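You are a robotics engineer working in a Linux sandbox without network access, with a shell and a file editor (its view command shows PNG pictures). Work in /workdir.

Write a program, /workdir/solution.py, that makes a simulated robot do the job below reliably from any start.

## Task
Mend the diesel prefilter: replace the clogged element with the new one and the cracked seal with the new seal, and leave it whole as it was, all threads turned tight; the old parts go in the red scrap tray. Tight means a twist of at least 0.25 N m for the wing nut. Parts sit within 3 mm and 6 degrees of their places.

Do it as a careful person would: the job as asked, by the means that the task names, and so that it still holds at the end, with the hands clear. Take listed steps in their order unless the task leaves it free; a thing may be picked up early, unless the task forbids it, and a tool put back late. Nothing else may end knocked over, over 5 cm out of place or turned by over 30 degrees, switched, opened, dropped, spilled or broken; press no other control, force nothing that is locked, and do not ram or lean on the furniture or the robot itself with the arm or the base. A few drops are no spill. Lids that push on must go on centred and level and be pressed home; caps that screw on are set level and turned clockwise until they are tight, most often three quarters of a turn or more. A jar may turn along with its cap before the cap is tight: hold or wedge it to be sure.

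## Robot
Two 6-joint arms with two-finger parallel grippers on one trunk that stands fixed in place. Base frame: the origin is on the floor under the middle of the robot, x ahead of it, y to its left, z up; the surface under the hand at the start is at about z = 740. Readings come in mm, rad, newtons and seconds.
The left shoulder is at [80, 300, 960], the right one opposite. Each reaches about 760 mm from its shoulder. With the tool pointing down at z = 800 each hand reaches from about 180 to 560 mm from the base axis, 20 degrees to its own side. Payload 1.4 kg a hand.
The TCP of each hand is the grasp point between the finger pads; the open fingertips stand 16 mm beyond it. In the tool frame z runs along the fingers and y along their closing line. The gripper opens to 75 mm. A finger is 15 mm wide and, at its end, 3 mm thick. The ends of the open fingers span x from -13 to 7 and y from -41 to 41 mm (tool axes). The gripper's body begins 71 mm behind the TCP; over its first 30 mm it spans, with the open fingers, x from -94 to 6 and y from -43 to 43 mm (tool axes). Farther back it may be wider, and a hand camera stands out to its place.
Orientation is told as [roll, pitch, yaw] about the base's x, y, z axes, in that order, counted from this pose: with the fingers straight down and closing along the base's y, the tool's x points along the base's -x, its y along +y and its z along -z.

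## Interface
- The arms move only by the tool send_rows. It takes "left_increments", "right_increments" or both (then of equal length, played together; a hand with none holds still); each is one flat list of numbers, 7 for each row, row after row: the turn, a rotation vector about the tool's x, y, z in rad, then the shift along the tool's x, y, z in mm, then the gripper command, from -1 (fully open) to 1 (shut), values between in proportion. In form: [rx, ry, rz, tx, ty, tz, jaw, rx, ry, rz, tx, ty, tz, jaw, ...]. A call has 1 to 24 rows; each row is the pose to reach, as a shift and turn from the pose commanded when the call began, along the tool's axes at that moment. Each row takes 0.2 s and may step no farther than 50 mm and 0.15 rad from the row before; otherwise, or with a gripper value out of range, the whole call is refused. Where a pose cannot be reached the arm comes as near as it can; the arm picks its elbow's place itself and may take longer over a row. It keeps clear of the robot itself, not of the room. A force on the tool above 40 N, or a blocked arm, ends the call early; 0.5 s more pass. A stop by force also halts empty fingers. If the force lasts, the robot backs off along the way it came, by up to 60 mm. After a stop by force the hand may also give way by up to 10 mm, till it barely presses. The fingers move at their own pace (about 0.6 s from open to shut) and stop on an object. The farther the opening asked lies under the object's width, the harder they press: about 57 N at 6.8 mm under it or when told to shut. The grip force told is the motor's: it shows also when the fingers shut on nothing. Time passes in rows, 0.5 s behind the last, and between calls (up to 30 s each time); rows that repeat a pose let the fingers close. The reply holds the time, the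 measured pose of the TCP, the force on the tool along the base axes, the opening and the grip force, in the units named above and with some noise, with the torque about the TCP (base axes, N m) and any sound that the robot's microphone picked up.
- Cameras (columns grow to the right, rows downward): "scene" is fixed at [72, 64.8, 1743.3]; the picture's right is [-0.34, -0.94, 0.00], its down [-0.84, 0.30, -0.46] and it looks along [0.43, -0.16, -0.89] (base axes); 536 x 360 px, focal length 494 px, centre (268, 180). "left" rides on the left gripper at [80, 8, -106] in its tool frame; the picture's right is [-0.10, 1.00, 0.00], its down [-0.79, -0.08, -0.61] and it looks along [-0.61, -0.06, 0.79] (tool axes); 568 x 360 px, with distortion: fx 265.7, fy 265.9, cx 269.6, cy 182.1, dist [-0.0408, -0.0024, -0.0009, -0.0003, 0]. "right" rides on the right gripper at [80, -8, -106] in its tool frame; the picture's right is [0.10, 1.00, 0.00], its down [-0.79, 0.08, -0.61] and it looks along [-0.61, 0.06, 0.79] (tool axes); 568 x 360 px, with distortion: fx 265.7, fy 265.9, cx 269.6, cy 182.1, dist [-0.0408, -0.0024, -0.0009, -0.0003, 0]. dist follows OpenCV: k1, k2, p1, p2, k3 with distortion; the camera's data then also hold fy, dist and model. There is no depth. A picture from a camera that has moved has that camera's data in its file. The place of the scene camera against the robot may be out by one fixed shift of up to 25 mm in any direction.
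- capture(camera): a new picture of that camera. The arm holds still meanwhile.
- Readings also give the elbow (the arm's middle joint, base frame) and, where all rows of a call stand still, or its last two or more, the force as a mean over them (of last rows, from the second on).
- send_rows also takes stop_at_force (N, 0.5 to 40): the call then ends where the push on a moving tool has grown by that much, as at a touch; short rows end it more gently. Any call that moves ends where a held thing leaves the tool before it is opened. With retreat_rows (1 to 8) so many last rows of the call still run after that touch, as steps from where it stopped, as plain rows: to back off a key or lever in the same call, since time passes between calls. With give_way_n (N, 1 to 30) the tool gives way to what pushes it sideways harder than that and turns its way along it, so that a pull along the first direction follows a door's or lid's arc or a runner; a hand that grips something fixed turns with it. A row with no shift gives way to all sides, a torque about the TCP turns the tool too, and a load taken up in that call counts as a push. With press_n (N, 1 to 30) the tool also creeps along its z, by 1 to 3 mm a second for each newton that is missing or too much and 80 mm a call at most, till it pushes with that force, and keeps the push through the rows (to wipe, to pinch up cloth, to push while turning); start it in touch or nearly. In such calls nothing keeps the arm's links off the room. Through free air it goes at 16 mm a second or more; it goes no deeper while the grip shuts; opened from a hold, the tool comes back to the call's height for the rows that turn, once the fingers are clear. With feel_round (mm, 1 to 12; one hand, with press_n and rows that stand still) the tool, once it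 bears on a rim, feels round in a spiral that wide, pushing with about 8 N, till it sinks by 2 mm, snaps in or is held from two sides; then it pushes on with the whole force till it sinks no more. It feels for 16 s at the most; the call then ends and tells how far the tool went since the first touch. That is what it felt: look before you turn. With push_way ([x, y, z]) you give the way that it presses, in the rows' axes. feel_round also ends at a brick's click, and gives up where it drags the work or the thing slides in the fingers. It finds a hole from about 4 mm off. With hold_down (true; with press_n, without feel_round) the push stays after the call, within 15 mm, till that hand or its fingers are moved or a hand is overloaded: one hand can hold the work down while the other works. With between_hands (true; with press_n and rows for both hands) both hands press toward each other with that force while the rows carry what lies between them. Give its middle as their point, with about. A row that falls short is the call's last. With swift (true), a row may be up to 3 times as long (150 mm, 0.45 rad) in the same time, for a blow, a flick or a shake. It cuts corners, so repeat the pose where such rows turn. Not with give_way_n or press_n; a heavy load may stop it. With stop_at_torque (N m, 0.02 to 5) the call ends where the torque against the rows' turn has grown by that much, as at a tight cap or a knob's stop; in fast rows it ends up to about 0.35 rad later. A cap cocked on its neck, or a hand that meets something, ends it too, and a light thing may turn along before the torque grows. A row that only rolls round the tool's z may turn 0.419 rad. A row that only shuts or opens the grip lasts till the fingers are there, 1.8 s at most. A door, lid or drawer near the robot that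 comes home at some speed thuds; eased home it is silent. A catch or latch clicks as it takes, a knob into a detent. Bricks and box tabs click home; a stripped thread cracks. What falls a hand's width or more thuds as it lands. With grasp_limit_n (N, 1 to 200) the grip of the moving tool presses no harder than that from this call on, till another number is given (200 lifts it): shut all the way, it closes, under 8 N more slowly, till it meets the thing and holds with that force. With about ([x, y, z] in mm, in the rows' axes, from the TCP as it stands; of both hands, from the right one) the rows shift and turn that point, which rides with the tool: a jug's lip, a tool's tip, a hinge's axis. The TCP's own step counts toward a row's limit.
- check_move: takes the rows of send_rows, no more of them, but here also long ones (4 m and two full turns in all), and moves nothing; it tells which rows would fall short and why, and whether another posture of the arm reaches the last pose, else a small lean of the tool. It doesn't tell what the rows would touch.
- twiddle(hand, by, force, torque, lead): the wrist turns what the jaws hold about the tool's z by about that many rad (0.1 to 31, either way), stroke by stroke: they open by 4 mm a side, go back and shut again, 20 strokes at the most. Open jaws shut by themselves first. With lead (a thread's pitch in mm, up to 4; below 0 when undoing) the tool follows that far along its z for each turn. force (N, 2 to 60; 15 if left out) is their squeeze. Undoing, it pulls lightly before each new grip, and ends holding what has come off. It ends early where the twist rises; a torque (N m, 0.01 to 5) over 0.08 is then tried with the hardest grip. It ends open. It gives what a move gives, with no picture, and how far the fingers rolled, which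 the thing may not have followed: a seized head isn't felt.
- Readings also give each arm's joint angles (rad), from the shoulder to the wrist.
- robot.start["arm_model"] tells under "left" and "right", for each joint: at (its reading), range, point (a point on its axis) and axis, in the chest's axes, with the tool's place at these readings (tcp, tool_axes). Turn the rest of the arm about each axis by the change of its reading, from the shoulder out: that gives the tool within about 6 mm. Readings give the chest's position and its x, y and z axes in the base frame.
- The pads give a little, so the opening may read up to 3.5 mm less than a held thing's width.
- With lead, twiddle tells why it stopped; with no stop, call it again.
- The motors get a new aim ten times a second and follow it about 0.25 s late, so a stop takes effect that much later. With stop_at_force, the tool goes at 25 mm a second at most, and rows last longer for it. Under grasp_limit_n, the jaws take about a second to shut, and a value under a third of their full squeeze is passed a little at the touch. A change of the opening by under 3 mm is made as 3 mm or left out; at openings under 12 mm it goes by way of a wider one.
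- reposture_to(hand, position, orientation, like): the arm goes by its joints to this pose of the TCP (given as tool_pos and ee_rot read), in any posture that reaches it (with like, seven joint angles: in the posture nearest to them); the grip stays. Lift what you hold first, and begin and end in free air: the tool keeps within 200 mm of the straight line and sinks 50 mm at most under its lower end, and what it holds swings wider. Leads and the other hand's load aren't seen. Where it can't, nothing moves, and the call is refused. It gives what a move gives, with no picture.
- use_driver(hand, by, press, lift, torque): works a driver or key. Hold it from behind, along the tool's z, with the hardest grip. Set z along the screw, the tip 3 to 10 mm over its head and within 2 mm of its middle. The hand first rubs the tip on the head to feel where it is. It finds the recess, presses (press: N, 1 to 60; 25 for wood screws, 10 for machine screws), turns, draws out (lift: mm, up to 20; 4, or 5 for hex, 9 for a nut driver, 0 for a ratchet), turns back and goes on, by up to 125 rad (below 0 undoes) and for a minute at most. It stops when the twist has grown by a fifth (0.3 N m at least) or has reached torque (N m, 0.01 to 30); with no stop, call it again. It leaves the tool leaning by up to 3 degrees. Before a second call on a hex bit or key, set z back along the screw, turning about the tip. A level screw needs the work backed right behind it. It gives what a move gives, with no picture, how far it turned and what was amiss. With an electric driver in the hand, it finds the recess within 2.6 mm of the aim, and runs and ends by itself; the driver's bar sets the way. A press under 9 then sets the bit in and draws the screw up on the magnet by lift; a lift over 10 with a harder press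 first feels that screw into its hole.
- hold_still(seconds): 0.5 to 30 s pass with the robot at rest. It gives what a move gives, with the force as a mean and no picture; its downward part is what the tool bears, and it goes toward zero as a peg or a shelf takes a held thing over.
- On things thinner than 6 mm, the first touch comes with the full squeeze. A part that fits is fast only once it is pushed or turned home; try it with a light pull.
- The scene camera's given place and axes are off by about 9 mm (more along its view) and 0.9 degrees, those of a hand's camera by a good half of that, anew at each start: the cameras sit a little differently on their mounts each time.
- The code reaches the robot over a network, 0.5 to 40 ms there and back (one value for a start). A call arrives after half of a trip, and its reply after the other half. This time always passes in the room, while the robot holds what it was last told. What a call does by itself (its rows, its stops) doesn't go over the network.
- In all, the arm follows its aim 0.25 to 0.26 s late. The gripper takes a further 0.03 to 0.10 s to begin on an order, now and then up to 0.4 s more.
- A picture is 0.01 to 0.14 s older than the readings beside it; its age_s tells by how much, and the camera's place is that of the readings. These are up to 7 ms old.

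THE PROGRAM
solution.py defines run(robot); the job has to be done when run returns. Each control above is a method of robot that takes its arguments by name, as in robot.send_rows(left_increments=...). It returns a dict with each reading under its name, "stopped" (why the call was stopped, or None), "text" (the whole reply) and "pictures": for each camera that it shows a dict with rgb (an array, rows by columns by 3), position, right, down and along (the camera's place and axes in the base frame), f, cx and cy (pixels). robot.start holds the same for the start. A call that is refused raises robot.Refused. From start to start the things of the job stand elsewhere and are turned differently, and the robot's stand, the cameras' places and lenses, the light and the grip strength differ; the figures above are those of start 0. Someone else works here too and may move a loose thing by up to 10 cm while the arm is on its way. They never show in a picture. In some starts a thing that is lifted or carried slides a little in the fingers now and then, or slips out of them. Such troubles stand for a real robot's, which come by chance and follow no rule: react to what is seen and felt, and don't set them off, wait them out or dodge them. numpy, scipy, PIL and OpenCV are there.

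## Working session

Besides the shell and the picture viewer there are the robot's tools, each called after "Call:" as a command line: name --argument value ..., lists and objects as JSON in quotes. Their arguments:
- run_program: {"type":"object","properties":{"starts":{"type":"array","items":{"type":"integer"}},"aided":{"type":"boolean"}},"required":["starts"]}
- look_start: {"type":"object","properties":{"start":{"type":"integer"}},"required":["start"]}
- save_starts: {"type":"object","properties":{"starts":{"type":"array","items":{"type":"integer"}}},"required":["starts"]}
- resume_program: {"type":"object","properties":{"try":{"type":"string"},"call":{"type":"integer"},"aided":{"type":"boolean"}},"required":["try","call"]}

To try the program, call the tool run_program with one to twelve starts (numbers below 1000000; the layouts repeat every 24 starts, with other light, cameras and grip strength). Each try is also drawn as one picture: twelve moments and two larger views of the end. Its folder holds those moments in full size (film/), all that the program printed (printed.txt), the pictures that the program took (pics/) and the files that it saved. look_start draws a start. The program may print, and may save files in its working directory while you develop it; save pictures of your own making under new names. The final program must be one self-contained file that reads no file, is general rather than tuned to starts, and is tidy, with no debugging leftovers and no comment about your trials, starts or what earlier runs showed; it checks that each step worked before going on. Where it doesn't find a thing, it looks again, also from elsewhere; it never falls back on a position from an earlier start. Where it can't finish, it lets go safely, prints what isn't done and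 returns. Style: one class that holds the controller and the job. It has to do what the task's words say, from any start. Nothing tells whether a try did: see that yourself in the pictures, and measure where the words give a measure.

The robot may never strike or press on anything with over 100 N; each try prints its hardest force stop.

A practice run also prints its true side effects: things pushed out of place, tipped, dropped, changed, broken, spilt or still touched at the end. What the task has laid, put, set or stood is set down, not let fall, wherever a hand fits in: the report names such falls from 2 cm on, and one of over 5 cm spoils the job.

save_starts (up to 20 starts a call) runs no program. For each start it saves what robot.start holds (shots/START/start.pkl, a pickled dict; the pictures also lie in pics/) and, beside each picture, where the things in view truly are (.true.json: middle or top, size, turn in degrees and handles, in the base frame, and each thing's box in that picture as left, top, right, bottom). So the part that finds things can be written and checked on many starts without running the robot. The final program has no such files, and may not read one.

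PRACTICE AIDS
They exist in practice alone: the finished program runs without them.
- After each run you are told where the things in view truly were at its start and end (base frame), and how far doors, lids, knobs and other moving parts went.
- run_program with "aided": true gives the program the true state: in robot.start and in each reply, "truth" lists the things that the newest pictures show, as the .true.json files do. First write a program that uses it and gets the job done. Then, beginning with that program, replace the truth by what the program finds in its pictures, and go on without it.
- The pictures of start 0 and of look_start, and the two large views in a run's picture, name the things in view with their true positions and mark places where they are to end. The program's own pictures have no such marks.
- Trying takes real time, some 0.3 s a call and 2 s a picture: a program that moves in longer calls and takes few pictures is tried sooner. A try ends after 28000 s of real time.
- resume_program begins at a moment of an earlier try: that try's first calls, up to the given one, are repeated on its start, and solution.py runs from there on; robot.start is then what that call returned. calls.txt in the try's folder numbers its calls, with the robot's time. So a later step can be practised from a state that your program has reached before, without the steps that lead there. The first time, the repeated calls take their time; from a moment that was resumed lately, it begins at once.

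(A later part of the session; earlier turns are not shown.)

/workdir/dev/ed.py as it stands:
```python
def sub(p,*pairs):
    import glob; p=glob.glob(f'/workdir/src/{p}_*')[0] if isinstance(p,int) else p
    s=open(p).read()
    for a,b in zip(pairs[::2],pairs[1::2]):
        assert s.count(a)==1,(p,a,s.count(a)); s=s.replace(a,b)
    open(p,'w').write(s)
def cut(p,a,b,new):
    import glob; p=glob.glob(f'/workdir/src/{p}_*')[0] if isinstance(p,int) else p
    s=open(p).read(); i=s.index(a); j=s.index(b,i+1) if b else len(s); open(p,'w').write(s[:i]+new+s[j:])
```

```bash
cd /workdir && ls && wc -l src/* && cat /tmp/e.py
```

```text
__pycache__
dev
pics
runs
shots
solution.py
src
src_046
src_old
start0
   94 src/10_head.py
  145 src/20_shapes.py
  209 src/25_parts.py
   61 src/27_grips.py
  257 src/30_class.py
  276 src/40_vision.py
  200 src/45_find.py
  180 src/50_plan.py
  162 src/60_handle.py
  260 src/70_job.py
    4 src/90_run.py
 1848 total
import sys; sys.path.insert(0,'/workdir/dev')
from ed import *
# gripper
sub(20,'''FINGERTIP = 16.0
''','','''    """Balls (x, y, z, radius) in the tool's axes that stand for fingers, rail, camera and wrist.

    The radii at the fingertips are negative: they are placed exactly, and may touch lightly.
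    """''','''    """Balls (x, y, z, radius) in the tool's axes that stand for fingers, rail, camera and wrist.

    The radii at the fingertips are negative, since they may touch lightly.
    """''','np.interp(points[:, 2], (-55, -14, 12), (0, -3, -10))','np.interp(points[:, 2], (0, 12), (0, -2))')
cut(25,'        boxes=[box((-65, -95, 0), (65, 95, 4))','    "leaflet": Shape','''        boxes=[box((-65, -95, -10), (65, 95, 4)), box((-69, -99, 0), (-58, 99, 32)),
               box((58, -99, 0), (69, 99, 32)), box((-69, -99, 0), (69, -88, 32)),
               box((-69, 88, 0), (69, 99, 32))]),
''')
# motion
sub(30,'play=np.zeros(6), slack=np.zeros(6),\n','play=np.zeros(6), slack=np.zeros(6), trimmed=np.zeros(6),\n',
'LAG = np.array([3.5, 6, 6, 5, 5.5, 5]) * 1e-3\n','LAG = np.array([3, 6.5, 5, 4.7, 5, 4]) * 1e-3\nDRIFT = np.repeat([3, 0.02], 3)\n',
'arm.aim, arm.goal = self.read_pose(arm), arm.joints','arm.aim, arm.goal, arm.trimmed = self.read_pose(arm), arm.joints, np.zeros(6)',
'if stopped or "press_n" in options or "give_way_n" in options:','if stopped:','a call that steers by itself has left','a stopped call has left')
cut(30,'    def trim(','    def goal_tool','''    def trim(self, arm):
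        """Put most of what the hand is off its path down to drift, as far as drift can go."""
        miss = gap(self.forward(arm, arm.goal), self.read_pose(arm))
        size = np.linalg.norm(miss / DRIFT)
        total = arm.trimmed + miss * size ** 2 / (1 + size ** 2)
        self.retrim(arm, total / max(1, np.linalg.norm(total / DRIFT) / 2.3))

    @staticmethod
    def retrim(arm, total):
        arm.aim, arm.trimmed, arm.goal = arm.aim @ step(total - arm.trimmed), total, arm.joints

''')
cut(30,'    def settle(','    def bearing_down','''    def settle(self, arm, goal, aside, point=(0, 0, 0), height=3.5, tries=6):
        """Nudge the arm until a point on the tool is no farther aside of its goal than this.

        The last millimetres are made with the wrist, whose friction counts least.
        """
        for attempt in range(tries + 1):
            self.trim(arm)
            tool = self.tool(arm)
            miss = (carry(goal, point) - carry(tool, point))[0]
            near = abs(miss[2]) < height and np.linalg.norm(gap(tool, goal)[3:]) < 0.025
            if near and np.hypot(*miss[:2]) < aside:
                return True
            if attempt == tries:
                return False
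            joints = self.solve(arm, goal)[0]
            if near and np.hypot(*miss[:2]) < 3.5:
                bends = 0.01 * np.eye(6)[3:5]
                bent = self.true_pose(arm, arm.errors, arm.joints + arm.slack + bends, arm.play)
                ways = carry(bent, point)[:, 0] - carry(tool, point)
                joints = arm.joints + np.linalg.solve(ways[:, :2].T, miss[:2]) @ bends
            self.send(arm, self.paced(arm, joints, 20))

''')
sub(50,'''        self.trim(arm)
        arm.at_home = False
        self.insist(self.send(arm, self.route(arm, goal, max(width, self.opening(arm))), width))
''','''        self.follow_route(arm, goal, width)

    def follow_route(self, arm, goal, width):
        self.trim(arm)
        arm.at_home, arm.trimmed = False, np.zeros(6)
        self.insist(self.send(arm, self.route(arm, goal, max(width, self.opening(arm))), width))
''','''            self.trim(arm)
            self.insist(self.send(arm, self.route(arm, home, self.opening(arm))))
''','''            self.follow_route(arm, home, arm.width)
''')
cut(50,'    def clearance(','    def whim','''    def clearance(self, arm, joints, balls, but=(), worth=1.0):
        """For each set of joint angles: how far balls on the tool stay from everything known."""
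        centres, radii = balls[:, :3], balls[:, 3]
        points = carry(self.true_pose(arm, arm.errors, joints + arm.slack, arm.play), centres)
        x, y, z = np.moveaxis(carry(self.forward(arm, joints), centres), -1, 0)
        from_body = np.min([np.hypot(np.maximum(x - BEAM_FRONT, 0), np.maximum(z - BEAM_TOP, 0)) - 20,
                            np.hypot(x - arm.shoulder[0], y - arm.shoulder[1]) - 68, x - MAST,
                            arm.side * y + OTHER_ARM], axis=0)
        free = np.minimum(points[..., 2] - BENCH - radii, 3 * (from_body - radii) / worth)
        for name, pose in self.things.items():
            if name not in but:
                low, high = SHAPES[name].bounds
                local = (points - pose[:3, 3]) @ pose[:3, :3]
                beyond = np.maximum(low - local, local - high).max(-1) - radii
                near = beyond * worth < np.minimum((free * worth).min(1, keepdims=True), 80)
                apart = distance(SHAPES[name], local[near]) - np.broadcast_to(radii, near.shape)[near]
                free[near] = np.minimum(free[near], apart)
        return (free * worth).min(1)

    def strain(self, arm, ways, width, but=(), margin=2.0):
        """The cost of each way (a row of tool poses): infinite if out of reach or blocked.

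        At work on a part the fingertips are placed most exactly, so their room is worth more.
        """
        joints, room = self.solve(arm, ways)
        room, cost, balls = room.min(1), np.full(len(ways), np.inf), gripper_balls(width)
        worth = np.interp(balls[:, 2], (-55, -14, 12), (1, 2, 5)) if but else 1.0
        for chunk in np.array_split(np.flatnonzero(room > 0.06), len(ways) // 200 + 1):
            if len(chunk):
                free = self.clearance(arm, joints[chunk].reshape(-1, 6), balls, but, worth)
                free = free.reshape(len(chunk), -1).min(1) - margin
                cost[chunk] = np.where(free > 0, 20 / (np.abs(free) + 2) + 0.2 / room[chunk], np.inf)
        return cost + self.whim(len(cost))

''')
cut(50,'    def best_stance(','    def nearest_arm','''    def best_stance(self, arm, name, tool, width, places, costs):
        """The cheapest of these places for a part, with the tool so on it, and its cost."""
        tools = places @ tool
        costs = costs + 3 * np.maximum(np.abs(tools[:, 2, 1]) - abs(tool[2, 1]), 0)
        best = np.inf, None
        for chunk in np.array_split(np.argsort(costs), len(costs) // 100 + 1):
            if costs[chunk[0]] + 1 < best[0]:
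                cost = costs[chunk] + self.strain(arm, self.way_out(places[chunk], tools[chunk]), width, [name])
                if cost.min() < best[0]:
                    best = cost.min(), places[chunk[cost.argmin()]]
        return best

    def spins(self, name, grip):
        """The poses that all mean the same place of a part, and their costs with this grip.

        A ring is best taken where it is highest, and upright only where it lies on something.
        """
        poses = self.things[name] @ turned(Z, SPINS[::12] if name == "nut" else SPINS)
        if name not in RINGS:
            return poses, np.zeros(len(poses))
        under = carry(poses, grid([1 - SEAL_RADIUS], [-9, 9], [-4]))
        height = under[..., 2].mean(1)
        free = np.min([under[..., 2].ravel() - BENCH] + [
            distance(SHAPES[other], carry(np.linalg.inv(pose), under.reshape(-1, 3)))
            for other, pose in self.things.items() if other != name], axis=0)
        backed = (free.reshape(-1, 2) < 0).all(1)
        return poses, np.where(backed == grip.backed, (height.max() - height) / 2, np.inf)

    def plan(self, name, places, costs):
        """The arm, grip and spin with which a part is best brought to one of these places."""
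        best = SimpleNamespace(cost=np.inf)
        for grip, arm in product(GRIPS[name], self.fit_arms()):
            cost = grip.cost + arm.at_home + self.whim()
            if cost < best.cost:
                taking, start = self.best_stance(arm, name, grip.tool, grip.gape, *self.spins(name, grip))
                cost += taking
            if cost < best.cost:
                cost += self.best_stance(arm, name, grip.tool, grip.gape, places, costs)[0]
            if cost < best.cost:
                best = SimpleNamespace(cost=cost, arm=arm, grip=grip, start=start)
        return best if np.isfinite(best.cost) else None

    @staticmethod
    def stances(name, points, costs, tilts=(0,)):
        """The poses of a part put down on these points, at each spin and tilt, and their costs."""
        shape, tipped = SHAPES[name], turned(Y, np.array(tilts))
        lowest = carry(tipped, shape.shell)[..., 2].min(1, keepdims=True)
        tipped = shifted(carry(tipped, shape.middle)[:, 0] * (-1, -1, 0) - lowest * Z) @ tipped
        poses = shifted(points)[:, None, None] @ turned(Z, SPINS)[:, None] @ tipped
        costs = np.reshape(costs, (-1, 1, 1)) + 4 * np.abs(tilts)
        return poses.reshape(-1, 4, 4), np.broadcast_to(costs, poses.shape[:3]).ravel()

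''')
sub(50,'return shifted(points[chosen]), cost[chosen, None]','return points[chosen], cost[chosen]')
cut(50,'    def tray_places(','    def raised','''    def tray_places(self, name):
        """Free places in the tray, and their costs."""
        local = grid([-18, 0, 18], [-48, -24, 0, 24, 48], [4])
        points = carry(self.things["tray"], local) * (1, 1, 0) + (BENCH + local) * Z
        cost = np.abs(local[:, 0]) / 60
        if name not in RINGS:
            cost += (48 - np.abs(local[:, 1])) / 30
        for other in set(GRIPS) & set(self.things) - {name}:
            apart = np.linalg.norm((points - self.middle(other))[:, :2], axis=1)
            cost += np.where(apart > 62, 120 / (apart + 60), np.inf)
        return points, cost

    def destinations(self, name, source, goal):
        """Where a part may go, best first: its goal, the bench, or the bench without standing it up."""
        if goal == "stud":
            yield goal, self.stances(name, carry(self.things["head"], GATES[name][1] * Z), 0)
        tilts = (0.15, 0.3, 0.45) if name in RINGS else (0,)
        if goal == "tray":
            yield goal, self.stances(name, *self.tray_places(name), tilts)
        parking = self.parking(name, source, self.middle("tray" if goal == "tray" else "head"))
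        yield "bench", self.stances(name, *parking, tilts)
        for tilt in (0.3, 0.6, 1.57, 1.9):
            yield "bench", self.stances(name, *parking, (tilt, -tilt))

''')
cut(27,'def by_the_wall','BEAM_FRONT','''def by_the_wall():
    """Grips on a ring's wall: leaning outward, or upright where the ring is backed from below."""
    wall = shifted([-SEAL_RADIUS, 0, 3])
    grips = []
    for heading in (np.pi / 2, -np.pi / 2):
        for tilt, cost in ((0, 0), (-0.3, 1), (0.25, 2)):
            leaning = wall @ turned(Y, -0.65) @ tool_pose([0, 0, 0], heading, tilt) @ shifted([1, 0, -11])
            grips.append(Grip(leaning, 17, 7.5, 25, cost))
        upright = wall @ tool_pose([0, 0, 0], heading, -0.38) @ shifted([3.5, 0, -14])
        grips.append(Grip(upright, 18, 6.3, 25, 2, backed=True))
    return grips


''')
sub(27,'''    "new seal": ([(66, 0)], 63),''','''    "new seal": ([(66, 0)], 63.5),''','[(145, 0), (75, 86)]','[(125, 0), (75, 86)]')
sub(60,'''            self.insist(self.glide(arm, shifted(-4 * grip.backed * Z) @ tool, 8))
''','''            self.insist(self.glide(arm, shifted(-4 * grip.backed * Z) @ tool, 8))
            if not grip.backed:
                within = 1.4 if name in RINGS else 2.5
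                self.settle(arm, tool, within, 11 * Z, within, tries=3)
''','''        self.glide(arm, self.tool(arm))
        self.things[arm.load]''','''        if np.linalg.norm(gap(self.tool(arm), self.goal_tool(arm))[:3]) > 2 or arm.load == "bowl":
            self.retrim(arm, np.zeros(6))
            self.glide(arm, shifted(-0.5 * Z) @ self.tool(arm))
        self.things[arm.load]''')
cut(60,'    def bring_over(','    def let_go','''    def bring_over(self, arm, places, costs):
        """Carry the load over the best of these places. Returns that place, or None."""
        for _ in range(4):
            tool = np.linalg.inv(arm.hold)
            place = self.best_stance(arm, arm.load, tool, arm.grip.gape, places, costs)[1]
            if place is None:
                return None
            self.travel(arm, self.way_out(place, place @ tool)[-1])
            view = self.look_round(arm)
            self.check_load(arm, view)
            if not self.review(view):
                raise Setback("something has moved near the place")
            if np.linalg.norm(gap(np.eye(4), arm.hold @ tool) / np.repeat([5, 0.1], 3)) < 1:
                return place
        raise Setback(f"the {arm.load} does not sit still in the fingers")

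''')
cut(60,'    def thread_on(','    def arrived','''    def thread_on(self, arm, place):
        """Lower the load over the stud, centring it before each narrow spot."""
        name, top = arm.load, self.goal_tool(arm)
        gates, end = GATES[name]

        def tool_at(foot):
            return shifted(aside + (foot - end) * Z) @ place @ np.linalg.inv(arm.hold)

        ahead, aside = unit(np.cross(top[:3, 1], Z)), 0
        self.settle(arm, tool_at(STUD_TOP + 14), 4, arm.hold[:3, 3], 8)
        for foot, mouth in gates:
            for attempt, aside in enumerate(np.outer((0, 0, 2, -2, 4, -4), ahead)):
                self.insist(self.glide(arm, tool_at(foot + 7), 14))
                if attempt or foot < STUD_TOP - 20:
                    self.check_load(arm, self.look_round(arm))
                self.settle(arm, tool_at(foot + 5), 0.6, carry(arm.hold, mouth * Z)[0], tries=4)
                deepest = max(foot - 12, end)
                self.glide(arm, tool_at(max(foot - 12, end - 4 * (name not in RINGS))), 6)
                if name == "nut":
                    self.check_load(arm, self.look_round(arm))
                off = (self.tool(arm) @ arm.hold - place)[:3, 3] - (deepest - end) * Z
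                if off[2] < max(3.5, (foot - deepest) / 2) and (name != "nut" or np.hypot(*off[:2]) < 2.2):
                    break
            else:
                self.glide(arm, top, 14)
                raise Setback(f"the {name} does not go over the stud")
        if name in RINGS:
            self.settle(arm, tool_at(end), 0.7, arm.hold[:3, 3], 2, tries=4)
        else:
            self.glide(arm, tool_at(end - 4), 8)
        self.let_go(arm, place, top)

''')
cut(60,'        aside, askew = (7, 0.4)',None,'''        if name in RINGS:
            return np.hypot(*off[:2]) < 7 and lean(pose) < 0.4 and self.clasping(name, 1) is not None
        return np.hypot(*off[:2]) < 4 and off[2] < GATES[name][1] + 3 and lean(pose) < 0.2

    def transfer(self, name, goal):
        """Bring a part to the bench, the tray or the stud, by way of the bench if need be."""
        for _ in range(6):
            arm = next((arm for arm in self.arms if arm.load == name), None)
            if goal == "tray" and (not arm or goal not in self.things):
                self.locate("tray")
            if not arm:
                self.locate(name)
                if self.arrived(name, goal):
                    return
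                plans = (self.plan(name, *stances) for _, stances in self.destinations(name, self.middle(name), goal))
                plan = next(filter(None, plans), None)
                if not plan:
                    raise Setback(f"no hand can get at the {name}")
                self.pick(name, plan)
                arm = plan.arm
            for where, stances in self.destinations(name, (self.tool(arm) @ arm.hold)[:3, 3], goal):
                place = self.bring_over(arm, *stances)
                if place is not None:
                    (self.thread_on if where == "stud" else self.set_down)(arm, place)
                    break
            else:
                raise Setback(f"the {name} cannot be put down as it is held")
        raise Setback(f"the {name} does not stay where it is put")
''')
sub(70,'''            poses = (frame(bearing(head - arm.shoulder) * Z, head + 80 * Z) @ turned(Y, -leans)
                     @ shifted(np.outer(60 * leans, Z)) @ turned(Z, heading)
                     @ tool_pose([-back, 0, up], 0, tilt))''','''            poses = (frame(bearing(head - arm.shoulder) * Z, head + 80 * Z) @ drawn_in
                     @ turned(Z, heading) @ tool_pose([-back, 0, up], 0, tilt))''',
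'''        leans = np.arange(0, 0.8, 0.1)
''','''        leans, nearer = np.r_[np.arange(0, 0.6, 0.1), [0.6] * 6], np.r_[[0] * 6, range(0, 150, 25)]
        drawn_in = frame(np.outer(leans, -Y), np.outer(nearer, -X)) @ shifted(np.outer(60 * leans, Z))
''','if len(arm.sightings) >= 4]','if len(arm.sightings) >= 5]')
cut(70,'    def clasp_seal(','    def clear_away','''    def clasping(self, name, side):
        """Two ways up from a grip across a seal: as it lies, and level in its seat. None if no room."""
        arm, seat, ring = self.nearest_arm(self.middle("head")), self.seat(name), self.things[name]
        ring = frame(unit(np.cross(Z, ring[:3, 2])) * lean(ring), ring[:3, 3])
        places = np.array([ring, shifted(seat[:3, 3])]) @ turned(Z, SPINS)[:, None]
        ways = self.way_out(places, places @ CLASP)
        cost = self.strain(arm, ways.reshape(len(SPINS), -1, 4, 4), OPEN, [name])
        cost += 3 * wrap(SPINS - self.outward(arm) - 1.3 * side) ** 2
        return ways[cost.argmin()] if np.isfinite(cost.min()) else None

    def clasp_seal(self, name, side):
        """Come down round the stud and grip a seal across, where the stud keeps it round.

        Returns the arm and its way up from the pose that holds the seal level in its seat.
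        """
        arm, ways = self.nearest_arm(self.middle("head")), self.clasping(name, side)
        if ways is None:
            raise Setback(f"the hand has no room round the {name}")
        way, level = ways
        self.travel(arm, way[-1], OPEN)
        self.settle(arm, way[-1], 3, height=8)
        self.lower(arm, way[0], short=14)
        self.insist(self.glide(arm, way[0], 8))
        self.settle(arm, way[0], 1, height=2.5, tries=3)
        if abs(self.jaws(arm, 0, grasp_limit_n=200) - 56) > 3:
            self.unclasp(arm, way)
            raise Setback(f"the fingers did not get hold of the {name}")
        return arm, level

    def unclasp(self, arm, way):
        self.jaws(arm, OPEN)
        self.glide(arm, way[-1], 20)

    def seated(self, name, within):
        """Whether a seal, as last seen, lies in its seat all round."""
        off = carry(np.linalg.inv(self.seat(name)) @ self.things[name], circle(SEAL_RADIUS, 0, 8))
        return self.on_stud(name) and off[:, 2].max() < within

    def unseat_old_seal(self):
        """Pull the old seal out of its seat, and leave it lying loosely on the spigot."""
        if self.setbacks:
            self.locate("old seal")
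        for side in (1, -1, 1):
            if not self.seated("old seal", 8):
                return
            arm, way = self.clasp_seal("old seal", side)
            for pull in (28, 45, 62, 80):
                self.glide(arm, shifted(pull * Z) @ way[0], 12)
                if (self.tool(arm) - way[0])[2, 3] > max(pull / 2, 16):
                    break
            self.settle(arm, shifted(14.5 * Z) @ way[0], 0.8, 7 * Z, 1.5)
            self.unclasp(arm, way)
            self.locate("old seal")
        raise Setback("the old seal is still in its seat")

    def fit_new_seal(self):
        """Lay the new seal on the spigot, level it and push it home, from both sides."""
        self.transfer("new seal", "stud")
        for attempt, side in enumerate((1, -1, 1, -1)):
            arm, way = self.clasp_seal("new seal", side)
            rise = (self.things["new seal"] - self.seat("new seal"))[2, 3]
            self.glide(arm, shifted((rise + 3 * (rise > 7)) * Z) @ way[0], 8)
            self.send(arm, self.paced(arm, self.bearing_down(arm, way[0], 30 + 2 * attempt), 8))
            self.jaws(arm, 0, 3)
            self.send(arm, self.paced(arm, self.bearing_down(arm, way[0], 1), 20))
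            self.unclasp(arm, way)
            self.locate("new seal")
            if self.seated("new seal", 4) and attempt:
                return
        raise Setback("the new seal is not home in its seat")

''')
```

```bash
cd /workdir && cat dev/ed.py && diff -r src src_046 && echo same
```

```text
def sub(p,*pairs):
    import glob; p=glob.glob(f'/workdir/src/{p}_*')[0] if isinstance(p,int) else p
    s=open(p).read()
    for a,b in zip(pairs[::2],pairs[1::2]):
        assert s.count(a)==1,(p,a,s.count(a)); s=s.replace(a,b)
    open(p,'w').write(s)
def cut(p,a,b,new):
    import glob; p=glob.glob(f'/workdir/src/{p}_*')[0] if isinstance(p,int) else p
    s=open(p).read(); i=s.index(a); j=s.index(b,i+1) if b else len(s); open(p,'w').write(s[:i]+new+s[j:])
same
```

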